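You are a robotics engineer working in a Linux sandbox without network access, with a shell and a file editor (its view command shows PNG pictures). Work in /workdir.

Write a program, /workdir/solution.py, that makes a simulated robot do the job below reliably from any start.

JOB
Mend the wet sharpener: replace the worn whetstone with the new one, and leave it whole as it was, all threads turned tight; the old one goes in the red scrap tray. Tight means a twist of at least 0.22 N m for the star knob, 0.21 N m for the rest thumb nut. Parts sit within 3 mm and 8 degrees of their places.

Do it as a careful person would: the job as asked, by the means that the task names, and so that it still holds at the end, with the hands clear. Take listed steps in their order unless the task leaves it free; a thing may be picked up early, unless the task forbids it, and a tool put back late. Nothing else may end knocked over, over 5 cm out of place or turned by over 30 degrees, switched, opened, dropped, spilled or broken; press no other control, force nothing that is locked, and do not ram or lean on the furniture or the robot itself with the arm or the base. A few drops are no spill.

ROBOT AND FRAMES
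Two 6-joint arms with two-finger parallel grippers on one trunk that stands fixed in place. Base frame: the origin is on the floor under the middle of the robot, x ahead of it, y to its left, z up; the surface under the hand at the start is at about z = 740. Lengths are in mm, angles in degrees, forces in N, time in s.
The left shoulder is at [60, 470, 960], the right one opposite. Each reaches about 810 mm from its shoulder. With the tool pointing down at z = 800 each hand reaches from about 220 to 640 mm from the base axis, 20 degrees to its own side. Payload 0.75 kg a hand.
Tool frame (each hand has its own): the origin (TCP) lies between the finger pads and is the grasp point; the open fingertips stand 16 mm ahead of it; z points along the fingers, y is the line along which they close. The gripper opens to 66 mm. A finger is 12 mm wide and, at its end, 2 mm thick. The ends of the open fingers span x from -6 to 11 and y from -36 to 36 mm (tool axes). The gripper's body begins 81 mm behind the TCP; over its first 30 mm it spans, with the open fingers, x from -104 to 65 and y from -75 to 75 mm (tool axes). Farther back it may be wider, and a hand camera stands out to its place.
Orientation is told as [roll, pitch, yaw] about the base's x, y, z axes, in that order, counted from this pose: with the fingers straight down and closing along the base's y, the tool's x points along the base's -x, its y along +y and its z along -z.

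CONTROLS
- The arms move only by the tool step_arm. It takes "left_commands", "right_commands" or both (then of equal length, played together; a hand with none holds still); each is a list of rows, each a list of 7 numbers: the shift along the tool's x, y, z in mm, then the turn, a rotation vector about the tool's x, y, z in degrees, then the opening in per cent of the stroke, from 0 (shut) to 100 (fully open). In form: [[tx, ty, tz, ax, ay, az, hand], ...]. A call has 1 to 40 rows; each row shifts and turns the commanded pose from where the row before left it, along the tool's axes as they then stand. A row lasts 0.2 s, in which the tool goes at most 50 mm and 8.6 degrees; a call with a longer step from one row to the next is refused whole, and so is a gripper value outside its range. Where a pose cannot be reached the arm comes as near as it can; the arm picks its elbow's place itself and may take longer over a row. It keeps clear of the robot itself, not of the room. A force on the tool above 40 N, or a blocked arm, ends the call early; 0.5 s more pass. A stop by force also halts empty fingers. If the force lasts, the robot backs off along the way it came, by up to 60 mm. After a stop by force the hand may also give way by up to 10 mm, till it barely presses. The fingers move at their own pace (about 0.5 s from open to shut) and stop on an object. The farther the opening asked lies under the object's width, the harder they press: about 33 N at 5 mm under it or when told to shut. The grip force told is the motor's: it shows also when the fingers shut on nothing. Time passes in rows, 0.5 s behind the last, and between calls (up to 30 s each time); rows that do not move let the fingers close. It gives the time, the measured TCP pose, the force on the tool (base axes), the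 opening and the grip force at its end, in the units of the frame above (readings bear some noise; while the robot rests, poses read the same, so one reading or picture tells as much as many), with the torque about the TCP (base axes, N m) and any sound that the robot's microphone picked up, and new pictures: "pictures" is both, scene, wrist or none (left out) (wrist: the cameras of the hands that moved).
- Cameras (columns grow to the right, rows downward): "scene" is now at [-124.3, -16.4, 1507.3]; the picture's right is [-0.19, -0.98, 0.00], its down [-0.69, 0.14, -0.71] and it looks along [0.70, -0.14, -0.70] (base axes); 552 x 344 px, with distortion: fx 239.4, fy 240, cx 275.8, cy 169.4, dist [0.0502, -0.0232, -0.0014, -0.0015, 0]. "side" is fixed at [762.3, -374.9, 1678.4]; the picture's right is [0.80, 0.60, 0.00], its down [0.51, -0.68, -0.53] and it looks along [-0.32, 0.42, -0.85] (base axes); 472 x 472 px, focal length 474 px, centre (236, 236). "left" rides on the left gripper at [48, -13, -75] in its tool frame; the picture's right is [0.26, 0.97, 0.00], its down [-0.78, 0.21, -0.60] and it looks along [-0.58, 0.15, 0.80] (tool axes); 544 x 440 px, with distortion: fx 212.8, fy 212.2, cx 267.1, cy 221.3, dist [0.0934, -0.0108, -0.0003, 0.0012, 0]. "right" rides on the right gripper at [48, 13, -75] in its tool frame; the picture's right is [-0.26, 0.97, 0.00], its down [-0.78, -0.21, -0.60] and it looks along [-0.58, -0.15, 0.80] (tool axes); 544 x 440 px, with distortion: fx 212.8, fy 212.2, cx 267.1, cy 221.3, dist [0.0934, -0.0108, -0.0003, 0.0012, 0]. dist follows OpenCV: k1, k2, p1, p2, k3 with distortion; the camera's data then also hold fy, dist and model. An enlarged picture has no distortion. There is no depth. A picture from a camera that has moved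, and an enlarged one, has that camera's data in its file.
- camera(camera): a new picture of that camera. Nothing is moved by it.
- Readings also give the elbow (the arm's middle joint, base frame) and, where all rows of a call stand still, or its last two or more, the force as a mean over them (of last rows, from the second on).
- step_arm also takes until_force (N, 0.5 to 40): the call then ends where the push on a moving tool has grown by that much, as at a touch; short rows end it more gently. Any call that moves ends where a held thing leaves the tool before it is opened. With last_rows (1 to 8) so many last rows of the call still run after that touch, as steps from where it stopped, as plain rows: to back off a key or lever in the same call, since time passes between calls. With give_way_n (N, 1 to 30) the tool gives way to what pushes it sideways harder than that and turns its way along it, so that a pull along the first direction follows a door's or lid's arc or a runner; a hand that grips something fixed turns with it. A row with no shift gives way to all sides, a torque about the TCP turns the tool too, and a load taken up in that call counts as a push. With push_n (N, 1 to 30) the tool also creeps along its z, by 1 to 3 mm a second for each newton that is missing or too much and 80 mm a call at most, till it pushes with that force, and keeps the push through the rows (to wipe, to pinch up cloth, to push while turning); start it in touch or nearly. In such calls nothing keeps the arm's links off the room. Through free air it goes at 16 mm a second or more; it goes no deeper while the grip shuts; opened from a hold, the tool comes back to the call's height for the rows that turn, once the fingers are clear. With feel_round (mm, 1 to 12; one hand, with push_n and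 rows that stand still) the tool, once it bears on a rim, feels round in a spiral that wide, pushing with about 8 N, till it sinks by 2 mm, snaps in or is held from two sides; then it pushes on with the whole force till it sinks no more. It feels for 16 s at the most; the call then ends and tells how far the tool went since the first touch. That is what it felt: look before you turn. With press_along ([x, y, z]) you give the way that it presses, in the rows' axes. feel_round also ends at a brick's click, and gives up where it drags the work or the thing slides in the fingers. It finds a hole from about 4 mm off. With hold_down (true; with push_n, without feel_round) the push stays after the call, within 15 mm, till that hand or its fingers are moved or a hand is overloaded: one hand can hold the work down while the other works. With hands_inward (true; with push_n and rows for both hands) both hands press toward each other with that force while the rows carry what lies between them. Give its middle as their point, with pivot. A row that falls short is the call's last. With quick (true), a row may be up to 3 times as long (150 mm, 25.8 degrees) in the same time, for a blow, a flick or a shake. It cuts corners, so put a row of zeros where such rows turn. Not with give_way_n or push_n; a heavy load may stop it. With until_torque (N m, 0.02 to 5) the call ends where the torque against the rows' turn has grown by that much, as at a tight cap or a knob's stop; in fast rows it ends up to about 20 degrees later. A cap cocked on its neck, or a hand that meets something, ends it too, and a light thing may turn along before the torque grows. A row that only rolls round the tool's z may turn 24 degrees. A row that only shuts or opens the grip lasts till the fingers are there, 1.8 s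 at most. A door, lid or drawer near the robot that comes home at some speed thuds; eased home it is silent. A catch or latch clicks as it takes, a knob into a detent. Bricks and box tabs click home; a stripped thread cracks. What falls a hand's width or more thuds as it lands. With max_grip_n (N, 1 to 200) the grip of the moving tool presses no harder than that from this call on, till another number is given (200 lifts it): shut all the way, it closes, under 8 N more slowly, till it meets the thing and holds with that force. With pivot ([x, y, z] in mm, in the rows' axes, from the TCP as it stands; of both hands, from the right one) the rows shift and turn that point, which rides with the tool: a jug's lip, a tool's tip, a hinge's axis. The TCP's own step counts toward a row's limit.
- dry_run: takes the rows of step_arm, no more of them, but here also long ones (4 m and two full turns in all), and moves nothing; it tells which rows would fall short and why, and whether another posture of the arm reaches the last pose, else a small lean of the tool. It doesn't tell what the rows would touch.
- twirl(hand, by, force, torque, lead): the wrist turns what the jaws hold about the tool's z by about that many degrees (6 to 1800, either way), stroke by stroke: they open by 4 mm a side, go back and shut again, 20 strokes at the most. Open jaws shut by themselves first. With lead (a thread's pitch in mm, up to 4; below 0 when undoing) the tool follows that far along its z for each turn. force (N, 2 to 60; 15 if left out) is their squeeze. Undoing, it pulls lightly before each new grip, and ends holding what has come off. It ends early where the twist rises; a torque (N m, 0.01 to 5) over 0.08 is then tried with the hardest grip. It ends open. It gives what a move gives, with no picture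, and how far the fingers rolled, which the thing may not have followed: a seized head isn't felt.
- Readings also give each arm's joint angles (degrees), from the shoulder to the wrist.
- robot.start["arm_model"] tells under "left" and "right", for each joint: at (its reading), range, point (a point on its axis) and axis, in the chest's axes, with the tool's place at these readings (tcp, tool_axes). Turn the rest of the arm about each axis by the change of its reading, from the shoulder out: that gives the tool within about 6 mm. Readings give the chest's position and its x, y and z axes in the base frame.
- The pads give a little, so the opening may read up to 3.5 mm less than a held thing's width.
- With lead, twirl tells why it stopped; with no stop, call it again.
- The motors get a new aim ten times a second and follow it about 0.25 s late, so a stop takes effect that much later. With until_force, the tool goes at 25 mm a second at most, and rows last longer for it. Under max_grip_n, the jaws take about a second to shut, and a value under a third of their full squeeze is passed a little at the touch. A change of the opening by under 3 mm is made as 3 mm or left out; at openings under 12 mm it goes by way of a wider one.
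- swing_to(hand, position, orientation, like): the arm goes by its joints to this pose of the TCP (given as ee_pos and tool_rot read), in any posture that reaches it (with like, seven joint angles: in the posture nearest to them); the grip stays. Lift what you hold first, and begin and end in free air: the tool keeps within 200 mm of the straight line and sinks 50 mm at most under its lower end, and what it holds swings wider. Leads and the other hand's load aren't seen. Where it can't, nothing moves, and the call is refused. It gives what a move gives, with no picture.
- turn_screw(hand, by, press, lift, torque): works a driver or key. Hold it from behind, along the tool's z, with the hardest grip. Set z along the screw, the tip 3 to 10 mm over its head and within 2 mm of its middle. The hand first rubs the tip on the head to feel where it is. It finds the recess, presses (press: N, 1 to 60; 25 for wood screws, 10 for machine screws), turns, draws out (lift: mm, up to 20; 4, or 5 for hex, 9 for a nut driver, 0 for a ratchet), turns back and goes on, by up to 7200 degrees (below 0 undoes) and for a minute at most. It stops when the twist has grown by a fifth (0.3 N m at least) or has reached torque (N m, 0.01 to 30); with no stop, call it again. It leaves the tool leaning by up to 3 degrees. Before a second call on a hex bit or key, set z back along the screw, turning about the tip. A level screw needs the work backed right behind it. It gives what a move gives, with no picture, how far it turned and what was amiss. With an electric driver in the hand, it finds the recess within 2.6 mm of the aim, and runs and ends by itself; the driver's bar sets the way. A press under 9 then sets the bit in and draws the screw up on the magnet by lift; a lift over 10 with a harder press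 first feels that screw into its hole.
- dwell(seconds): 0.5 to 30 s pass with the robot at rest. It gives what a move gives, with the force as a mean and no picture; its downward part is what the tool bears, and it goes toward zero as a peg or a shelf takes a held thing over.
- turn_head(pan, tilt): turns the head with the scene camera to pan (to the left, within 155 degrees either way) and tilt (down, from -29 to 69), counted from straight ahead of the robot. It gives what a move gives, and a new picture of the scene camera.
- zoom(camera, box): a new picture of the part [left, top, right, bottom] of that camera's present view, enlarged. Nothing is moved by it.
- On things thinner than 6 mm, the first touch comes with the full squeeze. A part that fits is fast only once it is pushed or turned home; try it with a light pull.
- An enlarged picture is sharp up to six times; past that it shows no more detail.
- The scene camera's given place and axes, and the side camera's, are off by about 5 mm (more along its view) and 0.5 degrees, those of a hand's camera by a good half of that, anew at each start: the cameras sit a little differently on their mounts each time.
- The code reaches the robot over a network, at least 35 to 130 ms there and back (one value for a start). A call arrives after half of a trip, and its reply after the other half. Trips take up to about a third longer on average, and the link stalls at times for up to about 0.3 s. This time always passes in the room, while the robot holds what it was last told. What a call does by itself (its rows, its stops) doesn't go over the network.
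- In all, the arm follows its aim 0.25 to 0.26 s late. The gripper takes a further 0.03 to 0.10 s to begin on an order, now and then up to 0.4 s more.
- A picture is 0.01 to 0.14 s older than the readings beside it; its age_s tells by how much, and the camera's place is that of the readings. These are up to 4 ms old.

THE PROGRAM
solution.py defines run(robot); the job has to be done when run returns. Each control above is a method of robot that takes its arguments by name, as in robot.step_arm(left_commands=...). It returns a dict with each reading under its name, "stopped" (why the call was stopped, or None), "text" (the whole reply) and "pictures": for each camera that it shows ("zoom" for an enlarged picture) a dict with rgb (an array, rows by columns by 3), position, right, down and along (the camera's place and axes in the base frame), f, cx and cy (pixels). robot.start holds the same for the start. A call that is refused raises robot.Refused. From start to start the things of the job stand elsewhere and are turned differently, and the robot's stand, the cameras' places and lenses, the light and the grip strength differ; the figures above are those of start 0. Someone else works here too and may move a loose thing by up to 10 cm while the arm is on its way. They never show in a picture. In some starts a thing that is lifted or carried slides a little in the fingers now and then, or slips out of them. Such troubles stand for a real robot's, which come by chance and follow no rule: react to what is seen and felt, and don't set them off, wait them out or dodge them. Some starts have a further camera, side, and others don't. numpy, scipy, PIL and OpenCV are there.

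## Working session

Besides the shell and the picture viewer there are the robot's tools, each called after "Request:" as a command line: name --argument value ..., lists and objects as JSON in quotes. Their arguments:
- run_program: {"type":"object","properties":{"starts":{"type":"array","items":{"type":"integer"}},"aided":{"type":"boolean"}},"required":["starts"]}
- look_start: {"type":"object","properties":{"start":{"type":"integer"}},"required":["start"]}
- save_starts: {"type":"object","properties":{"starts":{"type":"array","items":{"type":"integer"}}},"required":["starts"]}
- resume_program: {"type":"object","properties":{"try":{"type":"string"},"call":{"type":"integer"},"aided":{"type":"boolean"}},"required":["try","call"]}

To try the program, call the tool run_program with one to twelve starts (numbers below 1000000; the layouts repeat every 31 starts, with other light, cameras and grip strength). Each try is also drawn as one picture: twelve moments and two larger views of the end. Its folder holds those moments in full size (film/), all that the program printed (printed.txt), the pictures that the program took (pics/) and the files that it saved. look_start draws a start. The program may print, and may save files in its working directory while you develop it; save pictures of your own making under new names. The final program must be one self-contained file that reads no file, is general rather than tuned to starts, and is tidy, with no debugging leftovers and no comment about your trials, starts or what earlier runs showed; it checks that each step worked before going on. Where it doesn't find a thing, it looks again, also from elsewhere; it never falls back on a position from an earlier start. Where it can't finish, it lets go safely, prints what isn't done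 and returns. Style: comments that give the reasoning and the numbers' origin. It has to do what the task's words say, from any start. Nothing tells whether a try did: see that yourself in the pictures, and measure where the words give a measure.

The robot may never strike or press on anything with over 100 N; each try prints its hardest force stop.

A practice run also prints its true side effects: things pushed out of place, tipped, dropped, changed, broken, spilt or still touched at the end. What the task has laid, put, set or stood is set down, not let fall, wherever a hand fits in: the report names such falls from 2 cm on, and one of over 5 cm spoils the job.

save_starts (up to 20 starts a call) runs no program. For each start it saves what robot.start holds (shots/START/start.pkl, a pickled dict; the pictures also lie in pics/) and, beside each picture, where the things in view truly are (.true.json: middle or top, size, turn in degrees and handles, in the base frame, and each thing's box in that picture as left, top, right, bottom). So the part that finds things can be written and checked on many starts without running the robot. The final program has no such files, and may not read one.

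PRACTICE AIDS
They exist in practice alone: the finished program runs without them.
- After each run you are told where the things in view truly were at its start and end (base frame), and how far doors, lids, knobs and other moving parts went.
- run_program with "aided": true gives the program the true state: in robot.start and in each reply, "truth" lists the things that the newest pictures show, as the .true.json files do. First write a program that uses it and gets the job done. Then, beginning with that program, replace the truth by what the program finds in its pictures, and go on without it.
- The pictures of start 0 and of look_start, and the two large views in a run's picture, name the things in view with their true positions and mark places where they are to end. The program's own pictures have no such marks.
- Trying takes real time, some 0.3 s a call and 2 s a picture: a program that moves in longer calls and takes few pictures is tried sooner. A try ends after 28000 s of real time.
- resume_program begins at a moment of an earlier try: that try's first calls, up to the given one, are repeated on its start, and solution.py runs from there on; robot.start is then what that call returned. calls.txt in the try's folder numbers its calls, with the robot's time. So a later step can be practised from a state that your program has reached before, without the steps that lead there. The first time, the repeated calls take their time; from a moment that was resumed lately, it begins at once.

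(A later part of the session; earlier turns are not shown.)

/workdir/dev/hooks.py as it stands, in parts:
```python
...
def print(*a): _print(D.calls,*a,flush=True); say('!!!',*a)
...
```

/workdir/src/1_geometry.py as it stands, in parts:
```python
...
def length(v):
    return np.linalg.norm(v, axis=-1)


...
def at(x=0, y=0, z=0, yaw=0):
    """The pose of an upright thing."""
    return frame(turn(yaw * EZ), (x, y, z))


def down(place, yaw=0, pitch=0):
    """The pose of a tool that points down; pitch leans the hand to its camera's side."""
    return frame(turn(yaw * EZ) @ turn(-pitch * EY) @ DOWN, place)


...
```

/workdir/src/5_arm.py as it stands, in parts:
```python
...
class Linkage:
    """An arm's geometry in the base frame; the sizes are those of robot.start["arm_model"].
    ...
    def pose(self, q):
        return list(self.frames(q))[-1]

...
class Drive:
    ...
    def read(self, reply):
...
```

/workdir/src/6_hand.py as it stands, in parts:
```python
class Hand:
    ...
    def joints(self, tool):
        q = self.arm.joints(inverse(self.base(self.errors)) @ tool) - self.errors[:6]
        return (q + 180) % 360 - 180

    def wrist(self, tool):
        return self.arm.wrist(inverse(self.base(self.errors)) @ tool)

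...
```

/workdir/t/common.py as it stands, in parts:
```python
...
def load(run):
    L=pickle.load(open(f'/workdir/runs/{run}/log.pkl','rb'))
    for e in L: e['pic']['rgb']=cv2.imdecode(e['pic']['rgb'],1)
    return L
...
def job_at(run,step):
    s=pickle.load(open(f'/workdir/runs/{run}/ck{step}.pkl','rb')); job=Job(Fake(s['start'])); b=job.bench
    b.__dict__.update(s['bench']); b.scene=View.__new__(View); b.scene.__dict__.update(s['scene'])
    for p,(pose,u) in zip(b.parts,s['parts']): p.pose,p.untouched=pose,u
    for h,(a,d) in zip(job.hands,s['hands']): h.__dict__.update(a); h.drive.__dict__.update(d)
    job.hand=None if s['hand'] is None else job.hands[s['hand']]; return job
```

```bash
cd /workdir && sed -n '/===== 9/,/343 STOP/p' runs/030_start45/dbg.txt | cut -c1-220 | head -12; python - <<'E'
exec(open('/workdir/t/common.py').read())
M=pickle.load(open('/workdir/runs/030_start45/moves.pkl','rb'))
arm=Linkage(-1,(0,0,960))
for c,side,q0,goal,q,free,w,lp,bias,play,cmd,n in M:
    if 266<=c<=350: print(c,n,'F' if free else ' ','q0',q0.round(1),'goal',goal.round(1),'miss',(q-goal).round(1),'cmd-q',(cmd-q).round(1)[:5],'bias',bias.round(1)[:5],'s',round(length(arm.wrist(arm.pose(goal)))))
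E
```

```text
 268 ===== 9 take off the star knob t 467.3 wall 732 cpu 27
 269   travel [ -0.  -0. 174.] tilt 2 yaw 36 miss [-0.1   0.97  3.8   0.3  -0.33 -0.28] bias [-0.1  -0.    0.04  0.05  0.1  -0.31] play [ 0.08  0.11  0.02 -0.09 -0.07 -0.02]
 270   look r 0.95 1043 innov [ 0.05 -0.54  0.07  0.08  0.04 -0.  ] at [ -1.  -1. 160.]
 270   seen star knob 1.0 46 [  0.05  -0.12 118.31] err [ 0.  -0.1 -0.2] yaw -17.9/0.0 tilt 0.2/0
 273   slide True 20:(-0.6,-0.2,0.4) 11:(0.2,0.9,4.8) 2:(2.7,0.7,4.7) rot [ 0.59 -0.6   0.14] F [-4.7, -5.4, -1.0]
 274   look r 0.92 1031 innov [-0.01 -0.17 -0.06  0.03  0.12 -0.11] at [ -4.  -2. 129.]
 292   settle 6 tol 1.0 [-3.9  -0.77 -9.7 ] -> [0.   0.28 0.81 0.11 0.05 0.  ]
 304   settle 8 tol 1.0 [-0.66 -0.38 -4.71] -> [-2.14 -0.32 -3.18 -0.5   0.43  0.14]
 318   settle 5 tol 1.0 [ -0.9   -2.25 -11.3 ] -> [ 0.14 -0.31  1.71  0.31 -0.26 -0.05]
 341   settle 6 tol 1.0 [-0.34 -0.36 -0.95] -> [ 0.76  0.52 -0.6   0.21 -0.14  0.  ]
 343 STOPPED stopped in row 6 (right hand): the held thing left the tool; the commanded pose is now the measured one
266 7   q0 [ 20.4  25.7 110.5   1.6  44.4 -74.9] goal [ 20.3  24.1 110.3   1.4  46.  -74.8] miss [-0.  -0.   0.1  0.1 -0.6 -0. ] cmd-q [ 0.1 -1.6 -0.6 -0.1  0.5] bias [-0.1 -0.1  0.   0.   0.1] s 393
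267 6   q0 [ 20.3  24.1 110.4   1.6  45.5 -74.9] goal [ 20.3  22.7 110.    1.4  47.7 -74.8] miss [-0.  -0.3  0.2  0.1 -0.3  0. ] cmd-q [ 0.  -1.4 -0.7 -0.1  0.3] bias [-0.1 -0.1  0.   0.   0.1] s 395
268 1   q0 [ 20.3  22.4 110.2   1.5  47.4 -74.8] goal [ 20.3  22.4 110.2   1.5  47.4 -74.8] miss [ 0.  -0.  -0.  -0.1  0.2  0. ] cmd-q [ 0.  -1.  -0.1  0.1 -0.3] bias [-0.1 -0.1  0.   0.   0.1] s 394
269 20 F q0 [ 20.3  22.4 110.2   1.5  47.6 -74.8] goal [45.5 50.9 34.6  1.1 90.9  4.7] miss [-0.1  0.4  0.   0.   0.1 -0.4] cmd-q [ 0.5 -0.9 -0.7 -0.1 -0.1] bias [-0.1 -0.   0.   0.1  0.1] s 593
270 1   q0 [45.4 51.2 34.7  1.2 90.9  4.3] goal [45.4 51.2 34.7  1.2 90.9  4.3] miss [ 0.   0.  -0.1 -0.  -0.1  0. ] cmd-q [ 0.1 -1.6 -0.1 -0.  -0.1] bias [-0.1 -0.   0.   0.1  0.1] s 593
271 5   q0 [45.4 51.2 34.6  1.2 90.9  4.3] goal [45.5 52.2 34.5  1.2 90.7  4.5] miss [-0.  -0.1  0.3  0.  -0.4  0.3] cmd-q [ 0.1 -0.5 -0.1 -0.   0.2] bias [-0.1 -0.   0.   0.1  0.1] s 593
272 5   q0 [45.4 52.  34.9  1.2 90.3  4.8] goal [45.5 53.1 34.5  1.2 90.5  4.5] miss [-0.1  1.2 -1.4  0.   1.1  0. ] cmd-q [ 0.1 -1.8  1.6 -0.1 -1.3] bias [-0.1 -0.   0.   0.1  0.1] s 593
273 3   q0 [45.4 54.3 33.1  1.2 91.6  4.5] goal [45.5 54.  34.4  1.2 90.2  4.5] miss [0.1 0.3 0.3 0.  0.3 0.3] cmd-q [ 0.3 -1.  -0.  -0.  -0.4] bias [-0.1 -0.   0.   0.1  0.1] s 593
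274 1   q0 [45.6 54.3 34.7  1.2 90.5  4.8] goal [45.6 54.3 34.7  1.2 90.5  4.8] miss [-0.   0.1 -0.4  0.   0.4  0. ] cmd-q [ 0.1 -1.6  0.2 -0.  -0.5] bias [-0.1 -0.   0.   0.1  0.1] s 593
276 1 F q0 [ 45.6  54.4  34.6   1.2  90.6 148.1] goal [ 45.4  54.1  34.6   1.2  90.1 148.5] miss [ 0.   0.2 -0.7 -0.1  0.4  0.2] cmd-q [-0.3 -2.6  0.3  0.  -0.5] bias [-0.1 -0.   0.   0.   0.1] s 593
281 2 F q0 [ 45.3  53.8  34.    1.1  90.2 147.3] goal [ 45.4  54.1  34.6   1.2  90.1 148.5] miss [0.1 0.4 0.4 0.1 0.2 0.4] cmd-q [ 0.3 -1.  -0.2 -0.  -0.3] bias [-0.1  0.   0.1  0.   0.1] s 593
282 2 F q0 [ 45.5  54.5  35.    1.3  90.3 148.9] goal [ 45.4  54.1  34.6   1.2  90.1 148.5] miss [ 0.  -0.1 -0.1 -0.  -0.1  0.2] cmd-q [-0.3 -2.4 -0.6 -0.  -0.2] bias [-0.1  0.   0.1  0.   0.1] s 593
287 3 F q0 [ 45.2  53.7  33.6   1.2  90.3 147.4] goal [ 45.4  54.1  34.6   1.2  90.1 148.5] miss [ 0.   0.2  0.6 -0.  -0.   0. ] cmd-q [ 0.4 -0.9 -0.3  0.  -0.1] bias [-0.1  0.1  0.1  0.   0.2] s 593
288 2 F q0 [ 45.5  54.3  35.1   1.2  90.1 148.5] goal [ 45.4  54.1  34.6   1.2  90.1 148.5] miss [ 0.  -0.  -0.3 -0.1 -0.2  0. ] cmd-q [ 0.1 -2.5 -0.3  0.   0. ] bias [-0.1  0.1  0.1  0.   0.1] s 593
289 1 F q0 [ 45.5  54.1  34.3   1.2  89.9 148.5] goal [ 45.4  54.1  34.6   1.2  90.1 148.5] miss [ 0.  -0.2 -0.2  0.   0.3  0. ] cmd-q [ 0.1 -1.5  0.4  0.  -0.4] bias [-0.1 -0.3  0.1  0.   0.2] s 593
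290 1 F q0 [ 45.5  54.   34.4   1.3  90.4 148.5] goal [ 45.4  54.1  34.6   1.2  90.1 148.5] miss [ 0.   0.1  0.3  0.1 -0.4  0. ] cmd-q [ 0.1 -0.5 -0.1 -0.1  0.1] bias [-0.1 -0.3  0.1  0.   0.1] s 593
291 1 F q0 [ 45.5  54.2  34.9   1.3  89.7 148.5] goal [ 45.4  54.1  34.6   1.2  90.1 148.5] miss [ 0.   0.5 -0.3 -0.1  0.3  0. ] cmd-q [ 0.1 -2.6 -0.3  0.  -0.4] bias [-0.1 -0.2  0.1  0.   0.1] s 593
292 1 F q0 [ 45.5  54.6  34.3   1.1  90.4 148.5] goal [ 45.4  54.1  34.6   1.2  90.1 148.5] miss [ 0.  -0.   0.2 -0.1 -0.1  0. ] cmd-q [ 0.1 -2.2  0.   0.2 -0.1] bias [-0.1 -0.2  0.1  0.   0.1] s 593
297 2 F q0 [ 45.4  54.1  33.8   1.3  90.7 147.7] goal [ 45.4  54.1  34.6   1.2  90.1 148.5] miss [-0.1  1.4 -1.5  0.1  0.9 -0. ] cmd-q [ 0.1 -1.8  1.6 -0.  -1. ] bias [-0.1  0.6  0.   0.   0.2] s 593
298 2 F q0 [ 45.4  55.5  33.1   1.3  91.  148.5] goal [ 45.4  54.1  34.6   1.2  90.1 148.5] miss [-0.1 -0.7  0.3  0.1 -0.2  0. ] cmd-q [ 0.5 -2.4 -0.  -0.1 -0. ] bias [-0.1  0.4  0.   0.   0.2] s 593
299 2 F q0 [ 45.4  53.5  34.9   1.3  89.9 148.5] goal [ 45.4  54.1  34.6   1.2  90.1 148.5] miss [-0.   0.  -0.9  0.1  0.4  0. ] cmd-q [ 0.5 -1.1  0.3 -0.1 -0.6] bias [-0.1  0.4 -0.   0.   0.3] s 593
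300 2 F q0 [ 45.4  54.2  33.7   1.3  90.5 148.5] goal [ 45.4  54.1  34.6   1.2  90.1 148.5] miss [-0.   0.2 -0.8 -0.1  0.3  0. ] cmd-q [ 0.5 -1.3  1.1 -0.  -0.6] bias [-0.1  0.4 -0.   0.   0.3] s 593
301 1 F q0 [ 45.4  54.4  33.8   1.2  90.4 148.5] goal [ 45.4  54.1  34.6   1.2  90.1 148.5] miss [-0.1  0.2 -0.8  0.1  0.4 -0. ] cmd-q [ 0.1 -3.   1.1 -0.1 -0.7] bias [-0.1  0.4 -0.1  0.   0.3] s 593
302 1 F q0 [ 45.4  54.3  33.8   1.4  90.5 148.5] goal [ 45.4  54.1  34.6   1.2  90.1 148.5] miss [-0.1 -0.6  0.4  0.1 -0.4 -0. ] cmd-q [ 0.5 -2.3 -0.1 -0.2 -0. ] bias [-0.1  0.3 -0.   0.1  0.3] s 593
303 1 F q0 [ 45.4  53.6  35.    1.4  89.7 148.5] goal [ 45.4  54.1  34.6   1.2  90.1 148.5] miss [ 0.1 -0.6  0.5 -0.1 -0.9  0. ] cmd-q [ 0.4 -0.5 -1.   0.   0.6] bias [-0.1  0.3 -0.   0.   0.2] s 593
304 2 F q0 [ 45.6  53.6  35.1   1.1  89.2 148.5] goal [ 45.4  54.1  34.6   1.2  90.1 148.5] miss [-0.1 -0.3 -0.   0.  -0.3 -0. ] cmd-q [-0.1 -0.7 -0.5 -0.   0.2] bias [-0.1  0.2 -0.   0.1  0.1] s 593
309 1 F q0 [ 45.2  54.7  33.5   1.2  90.3 147.6] goal [ 45.4  54.1  34.6   1.2  90.1 148.5] miss [-0.   0.5 -1.  -0.   0.8 -0.2] cmd-q [ 0.5 -3.2  1.3  0.  -1.1] bias [-0.1  0.3 -0.1  0.   0.2] s 593
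314 4 F q0 [ 45.5  53.6  33.4   1.2  90.8 147.5] goal [ 45.4  54.1  34.6   1.2  90.1 148.5] miss [-0.2 -0.1  0.7 -0.  -0.  -0.2] cmd-q [-0.  -0.8 -0.3 -0.  -0.4] bias [-0.1  0.3 -0.1  0.1  0.2] s 593
315 1 F q0 [ 45.3  54.   35.3   1.2  90.1 148.3] goal [ 45.4  54.1  34.6   1.2  90.1 148.5] miss [-0.   0.7 -1.7 -0.   1.   0. ] cmd-q [ 0.5 -1.6  1.1 -0.  -1.3] bias [-0.1  0.3 -0.2  0.1  0.7] s 593
316 1 F q0 [ 45.4  54.8  32.9   1.2  91.1 148.5] goal [ 45.4  54.1  34.6   1.2  90.1 148.5] miss [ 0.1 -0.  -0.3 -0.  -0.   0. ] cmd-q [ 0.4 -2.7  0.8 -0.  -0.8] bias [-0.1  0.3 -0.3  0.1  0.7] s 593
317 1 F q0 [ 45.5  54.1  34.3   1.2  90.  148.6] goal [ 45.4  54.1  34.6   1.2  90.1 148.5] miss [ 0.1 -0.2  1.3 -0.  -1.1  0. ] cmd-q [-0.3 -1.7 -0.8 -0.   0.5] bias [-0.1  0.  -0.2  0.   0.2] s 593
318 2 F q0 [ 45.5  53.9  35.9   1.2  88.9 148.5] goal [ 45.4  54.1  34.6   1.2  90.1 148.5] miss [ 0.   0.7 -1.1 -0.   0.8 -0. ] cmd-q [-0.3 -1.5  0.7 -0.  -0.9] bias [-0.1  0.2 -0.2  0.1  0.4] s 593
323 1 F q0 [ 45.3  55.1  33.2   1.1  90.5 147.9] goal [ 45.4  54.1  34.6   1.2  90.1 148.5] miss [-0.1  0.3 -0.4  0.   0.   0.1] cmd-q [ 0.5 -2.9  0.9  0.  -0.6] bias [-0.1  0.2 -0.3  0.1  0.4] s 593
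324 1 F q0 [ 45.4  54.4  34.2   1.2  90.1 148.6] goal [ 45.4  54.1  34.6   1.2  90.1 148.5] miss [-0.1 -0.2  0.5  0.  -0.6  0.1] cmd-q [ 0.5 -2.4  0.  -0.1  0.2] bias [-0.1  0.2 -0.2  0.1  0.3] s 593
325 1 F q0 [ 45.4  53.9  35.1   1.3  89.5 148.6] goal [ 45.4  54.1  34.6   1.2  90.1 148.5] miss [ 0.  -0.2  0.4  0.  -0.2 -0.2] cmd-q [ 0.4 -0.8 -0.6 -0.1 -0. ] bias [-0.1  0.2 -0.2  0.1  0.3] s 593
330 1 F q0 [ 45.6  54.8  33.3   1.1  90.7 147.6] goal [ 45.4  54.1  34.6   1.2  90.1 148.5] miss [ 0.   0.7 -0.9 -0.   0.4 -0.1] cmd-q [-0.2 -3.3  1.4  0.  -0.8] bias [-0.1  0.3 -0.3  0.1  0.3] s 593
331 1 F q0 [ 45.5  54.9  33.7   1.2  90.5 148.4] goal [ 45.4  54.1  34.6   1.2  90.1 148.5] miss [-0.   0.2 -0.3 -0.  -0.   0.2] cmd-q [ 0.2 -2.9  0.8 -0.1 -0.4] bias [-0.1  0.3 -0.3  0.1  0.3] s 593
336 1 F q0 [ 45.5  53.9  34.8   1.2  89.8 147.3] goal [ 45.4  54.1  34.6   1.2  90.1 148.5] miss [ 0.  -0.2 -0.2 -0.   0.1 -0.1] cmd-q [ 0.1 -0.9 -0.  -0.  -0.4] bias [-0.1  0.3 -0.3  0.1  0.3] s 593
337 1 F q0 [ 45.5  54.   34.4   1.2  90.2 148.4] goal [ 45.4  54.1  34.6   1.2  90.1 148.5] miss [ 0.  -0.2  1.5 -0.  -0.9  0.1] cmd-q [ 0.1 -0.8 -0.9 -0.   0.4] bias [-0.1  0.3 -0.2  0.1  0.2] s 593
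338 2 F q0 [ 45.5  53.9  36.1   1.2  89.2 148.6] goal [ 45.4  54.1  34.6   1.2  90.1 148.5] miss [ 0.  -0.   0.2 -0.   0.2  0. ] cmd-q [-0.2 -0.9 -0.5 -0.  -0.4] bias [-0.1  0.3 -0.2  0.1  0.2] s 593
339 1 F q0 [ 45.4  54.1  34.8   1.2  90.3 148.5] goal [ 45.4  54.1  34.6   1.2  90.1 148.5] miss [-0.  -0.  -1.1 -0.   0.6  0. ] cmd-q [ 0.2 -1.9  0.8 -0.1 -1. ] bias [-0.1  0.3 -0.3  0.1  0.3] s 593
340 2 F q0 [ 45.4  54.1  33.5   1.2  90.7 148.5] goal [ 45.4  54.1  34.6   1.2  90.1 148.5] miss [ 0.  -0.  -0.3 -0.  -0.3  0. ] cmd-q [ 0.1 -1.   0.8 -0.  -0.1] bias [-0.1  0.3 -0.3  0.1  0.3] s 593
341 1 F q0 [ 45.5  54.1  34.3   1.2  89.8 148.5] goal [ 45.4  54.1  34.6   1.2  90.1 148.5] miss [ 0.   0.  -0.1 -0.   0.4  0. ] cmd-q [ 0.1 -1.8  0.6 -0.  -0.6] bias [-0.1  0.3 -0.3  0.1  0.3] s 593
346 15 F q0 [50.1 54.  34.3  3.  90.9  5. ] goal [45.4 54.1 34.6  1.2 90.1  4.5] miss [ 4.6 -0.6  0.7  1.7  0.  -0.1] cmd-q [-4.9 -0.9 -0.3 -1.4 -0.5] bias [ 4.5  0.2 -0.3  1.3  0.3] s 593
349 4   q0 [50.5 54.1 34.1  3.1 90.5  4.8] goal [50.4 50.9 34.6  3.1 90.9  4.8] miss [-0.   0.6 -0.4 -0.1  0.6 -0. ] cmd-q [-4.5 -3.2  0.9 -1.2 -0.9] bias [ 4.5  0.2 -0.3  1.3  0.3] s 593
350 4 F q0 [50.4 51.4 34.2  3.  91.5  4.8] goal [45.4 50.2 34.6  1.2 91.1  4.5] miss [-0.5 -0.2  0.7 -0.2  0.3 -0.2] cmd-q [-4.7 -2.6 -0.2 -1.3 -0.5] bias [ 4.4  0.2 -0.3  1.3  0.4] s 593
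```

```bash
cd /workdir && cat > t/reach2.py <<'E'
exec(open('/workdir/t/common.py').read())
out=[]
for r in sorted(glob.glob('/workdir/runs/029_*')+glob.glob('/workdir/runs/03?_*')):
    run=os.path.basename(r)
    if not os.path.exists(r+'/ck12.pkl'): continue
    job=job_at(run,12); o=pickle.load(open(r+'/ck12.pkl','rb'))['origin']; row=[]
    if o is None: continue
    for h in job.hands:
        for T in (down((0,0,130),-30*h.arm.sign),down((-47,-95*h.arm.sign,131),-30*h.arm.sign)):
            nominal=length(h.arm.wrist(at(*o)@T)); row+= [length(h.arm.wrist(h.arm.pose(h.joints(T))))-nominal if nominal<603 else np.nan, length(h.wrist(T))-nominal]
    print(run,o[:2],np.round(row,0)[1::2],[h.errors[:6].round(1) for h in job.hands]); out.append(row)
print(np.nanmean(out,0),np.nanstd(out,0))
E
python t/reach2.py
```

```text
029_start1 [ 465. -100.] [10.  9.  1.  1.] [array([-0.6,  0.4, -1.4,  2.9, -2. ,  3.1]), array([-0.8, -0.2, -0.3,  2.8,  0.7, -0.1])]
029_start3 [415. 100.] [-3. -3. -3. -2.] [array([ 0.5,  0.1, -0. , -3.2,  0.4, -1.7]), array([-0.4,  0.6, -0.7,  0.8,  2.8,  1.3])]
029_start4 [ 415. -150.] [-3. -3.  0.  0.] [array([-0.3,  0.1, -0.4,  0.8,  2.1, -0.5]), array([-0.5,  0.2, -1.1,  0.6,  1.9,  2. ])]
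029_start7 [365.  50.] [3. 3. 2. 2.] [array([-0.4,  0.2, -0. ,  1.3, -1.3, -0.4]), array([-0.8,  0.3, -0.4,  1.3,  0.2,  4.2])]
029_start8 [465. -50.] [-2. -1.  4.  3.] [array([-0.5, -0.2,  1.1,  0.2, -0.3,  1.1]), array([-0.2,  0.4, -0.8,  1.4,  0.1,  1.1])]
029_start9 [ 365. -100.] [2. 2. 4. 3.] [array([ 0.3,  0.5,  0. , -1.2, -2.4, -2.5]), array([-0.3,  0.2,  0.2,  2.7, -1.4,  4.5])]
030_start32 [ 465. -100.] [10.  8.  0.  1.] [array([-0.9,  0.5, -0.8,  2.8, -2.6,  3. ]), array([-0.5, -0.2, -0.3,  2.8,  0.7, -0.5])]
030_start33 [415.   0.] [ 3.  2.  0. -0.] [array([ 1. ,  0.6, -0.4, -2.9, -2. ,  1. ]), array([ 0.4, -0.1, -0.2, -1.9, -0.6,  1.7])]
030_start36 [ 465. -150.] [-1. -1. -3. -4.] [array([-0.3,  0.1, -0.2,  0.8,  0.4, -0.5]), array([ 0.1,  0.1,  0.3, -1.6,  0.3,  1. ])]
030_start37 [ 465. -100.] [ 3.  2. -5. -4.] [array([-1.4,  0.1, -0.4,  3.9, -0.1,  0.6]), array([-0.2, -0. , -0. , -0.3,  1.6,  0.9])]
030_start41 [ 415. -150.] [-1. -2.  2.  1.] [array([-0.2,  0.5, -0.6, -0.4,  0.8, -1.6]), array([ 0.5, -0.3, -0. , -1.5, -0.9, -4.1])]
030_start43 [365. -50.] [ 6.  5. -4. -5.] [array([ 0.3,  0.5, -0.3,  0.8, -2.8,  1.7]), array([ 1. , -0.1, -0.1, -4.7,  0.8, -1.1])]
030_start44 [415.   0.] [-4. -3.  8.  6.] [array([ 0.9,  0. ,  0.3, -2.4,  0.4, -0.6]), array([ 1.2,  0.1, -0.4, -3.3, -3.1,  0.6])]
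030_start45 [465. -50.] [4. 4. 1. 0.] [array([-1.3,  0. , -0.5,  6.8,  1.3,  1.9]), array([ 0.1,  0.1,  0.1, -0.9, -0.5,  5. ])]
030_start47 [365.  50.] [ 3.  2. -3. -2.] [array([ 0.2,  0.3, -0.1, -0.3, -2.2, -0.9]), array([-0.4,  0.1,  0.3,  1.5,  1.7, -2.1])]
030_start49 [415. 100.] [-6. -5.  1.  0.] [array([ 0.3,  0.6, -0.3, -2.2,  2.1, -0. ]), array([ 0.6,  0.8, -1.4, -2.4, -0.2,  3.1])]
030_start51 [415. 100.] [1. 1. 5. 4.] [array([-0.8, -0.3,  0.2,  3. , -0.2, -1.1]), array([-0.5,  0.5, -0.9,  2.4, -1.3, -1.6])]
030_start52 [ 415. -100.] [1. 1. 1. 1.] [array([-0.4,  0.2, -0.5,  1.5,  0.2,  1.1]), array([ 0.4,  0.3, -0.5, -0.3, -0.4, -1.8])]
[-0.23  1.54 -0.38  1.05 -0.    0.64 -1.02  0.31] [3.62 4.24 3.3  3.73 2.93 3.18 2.65 2.73]
```

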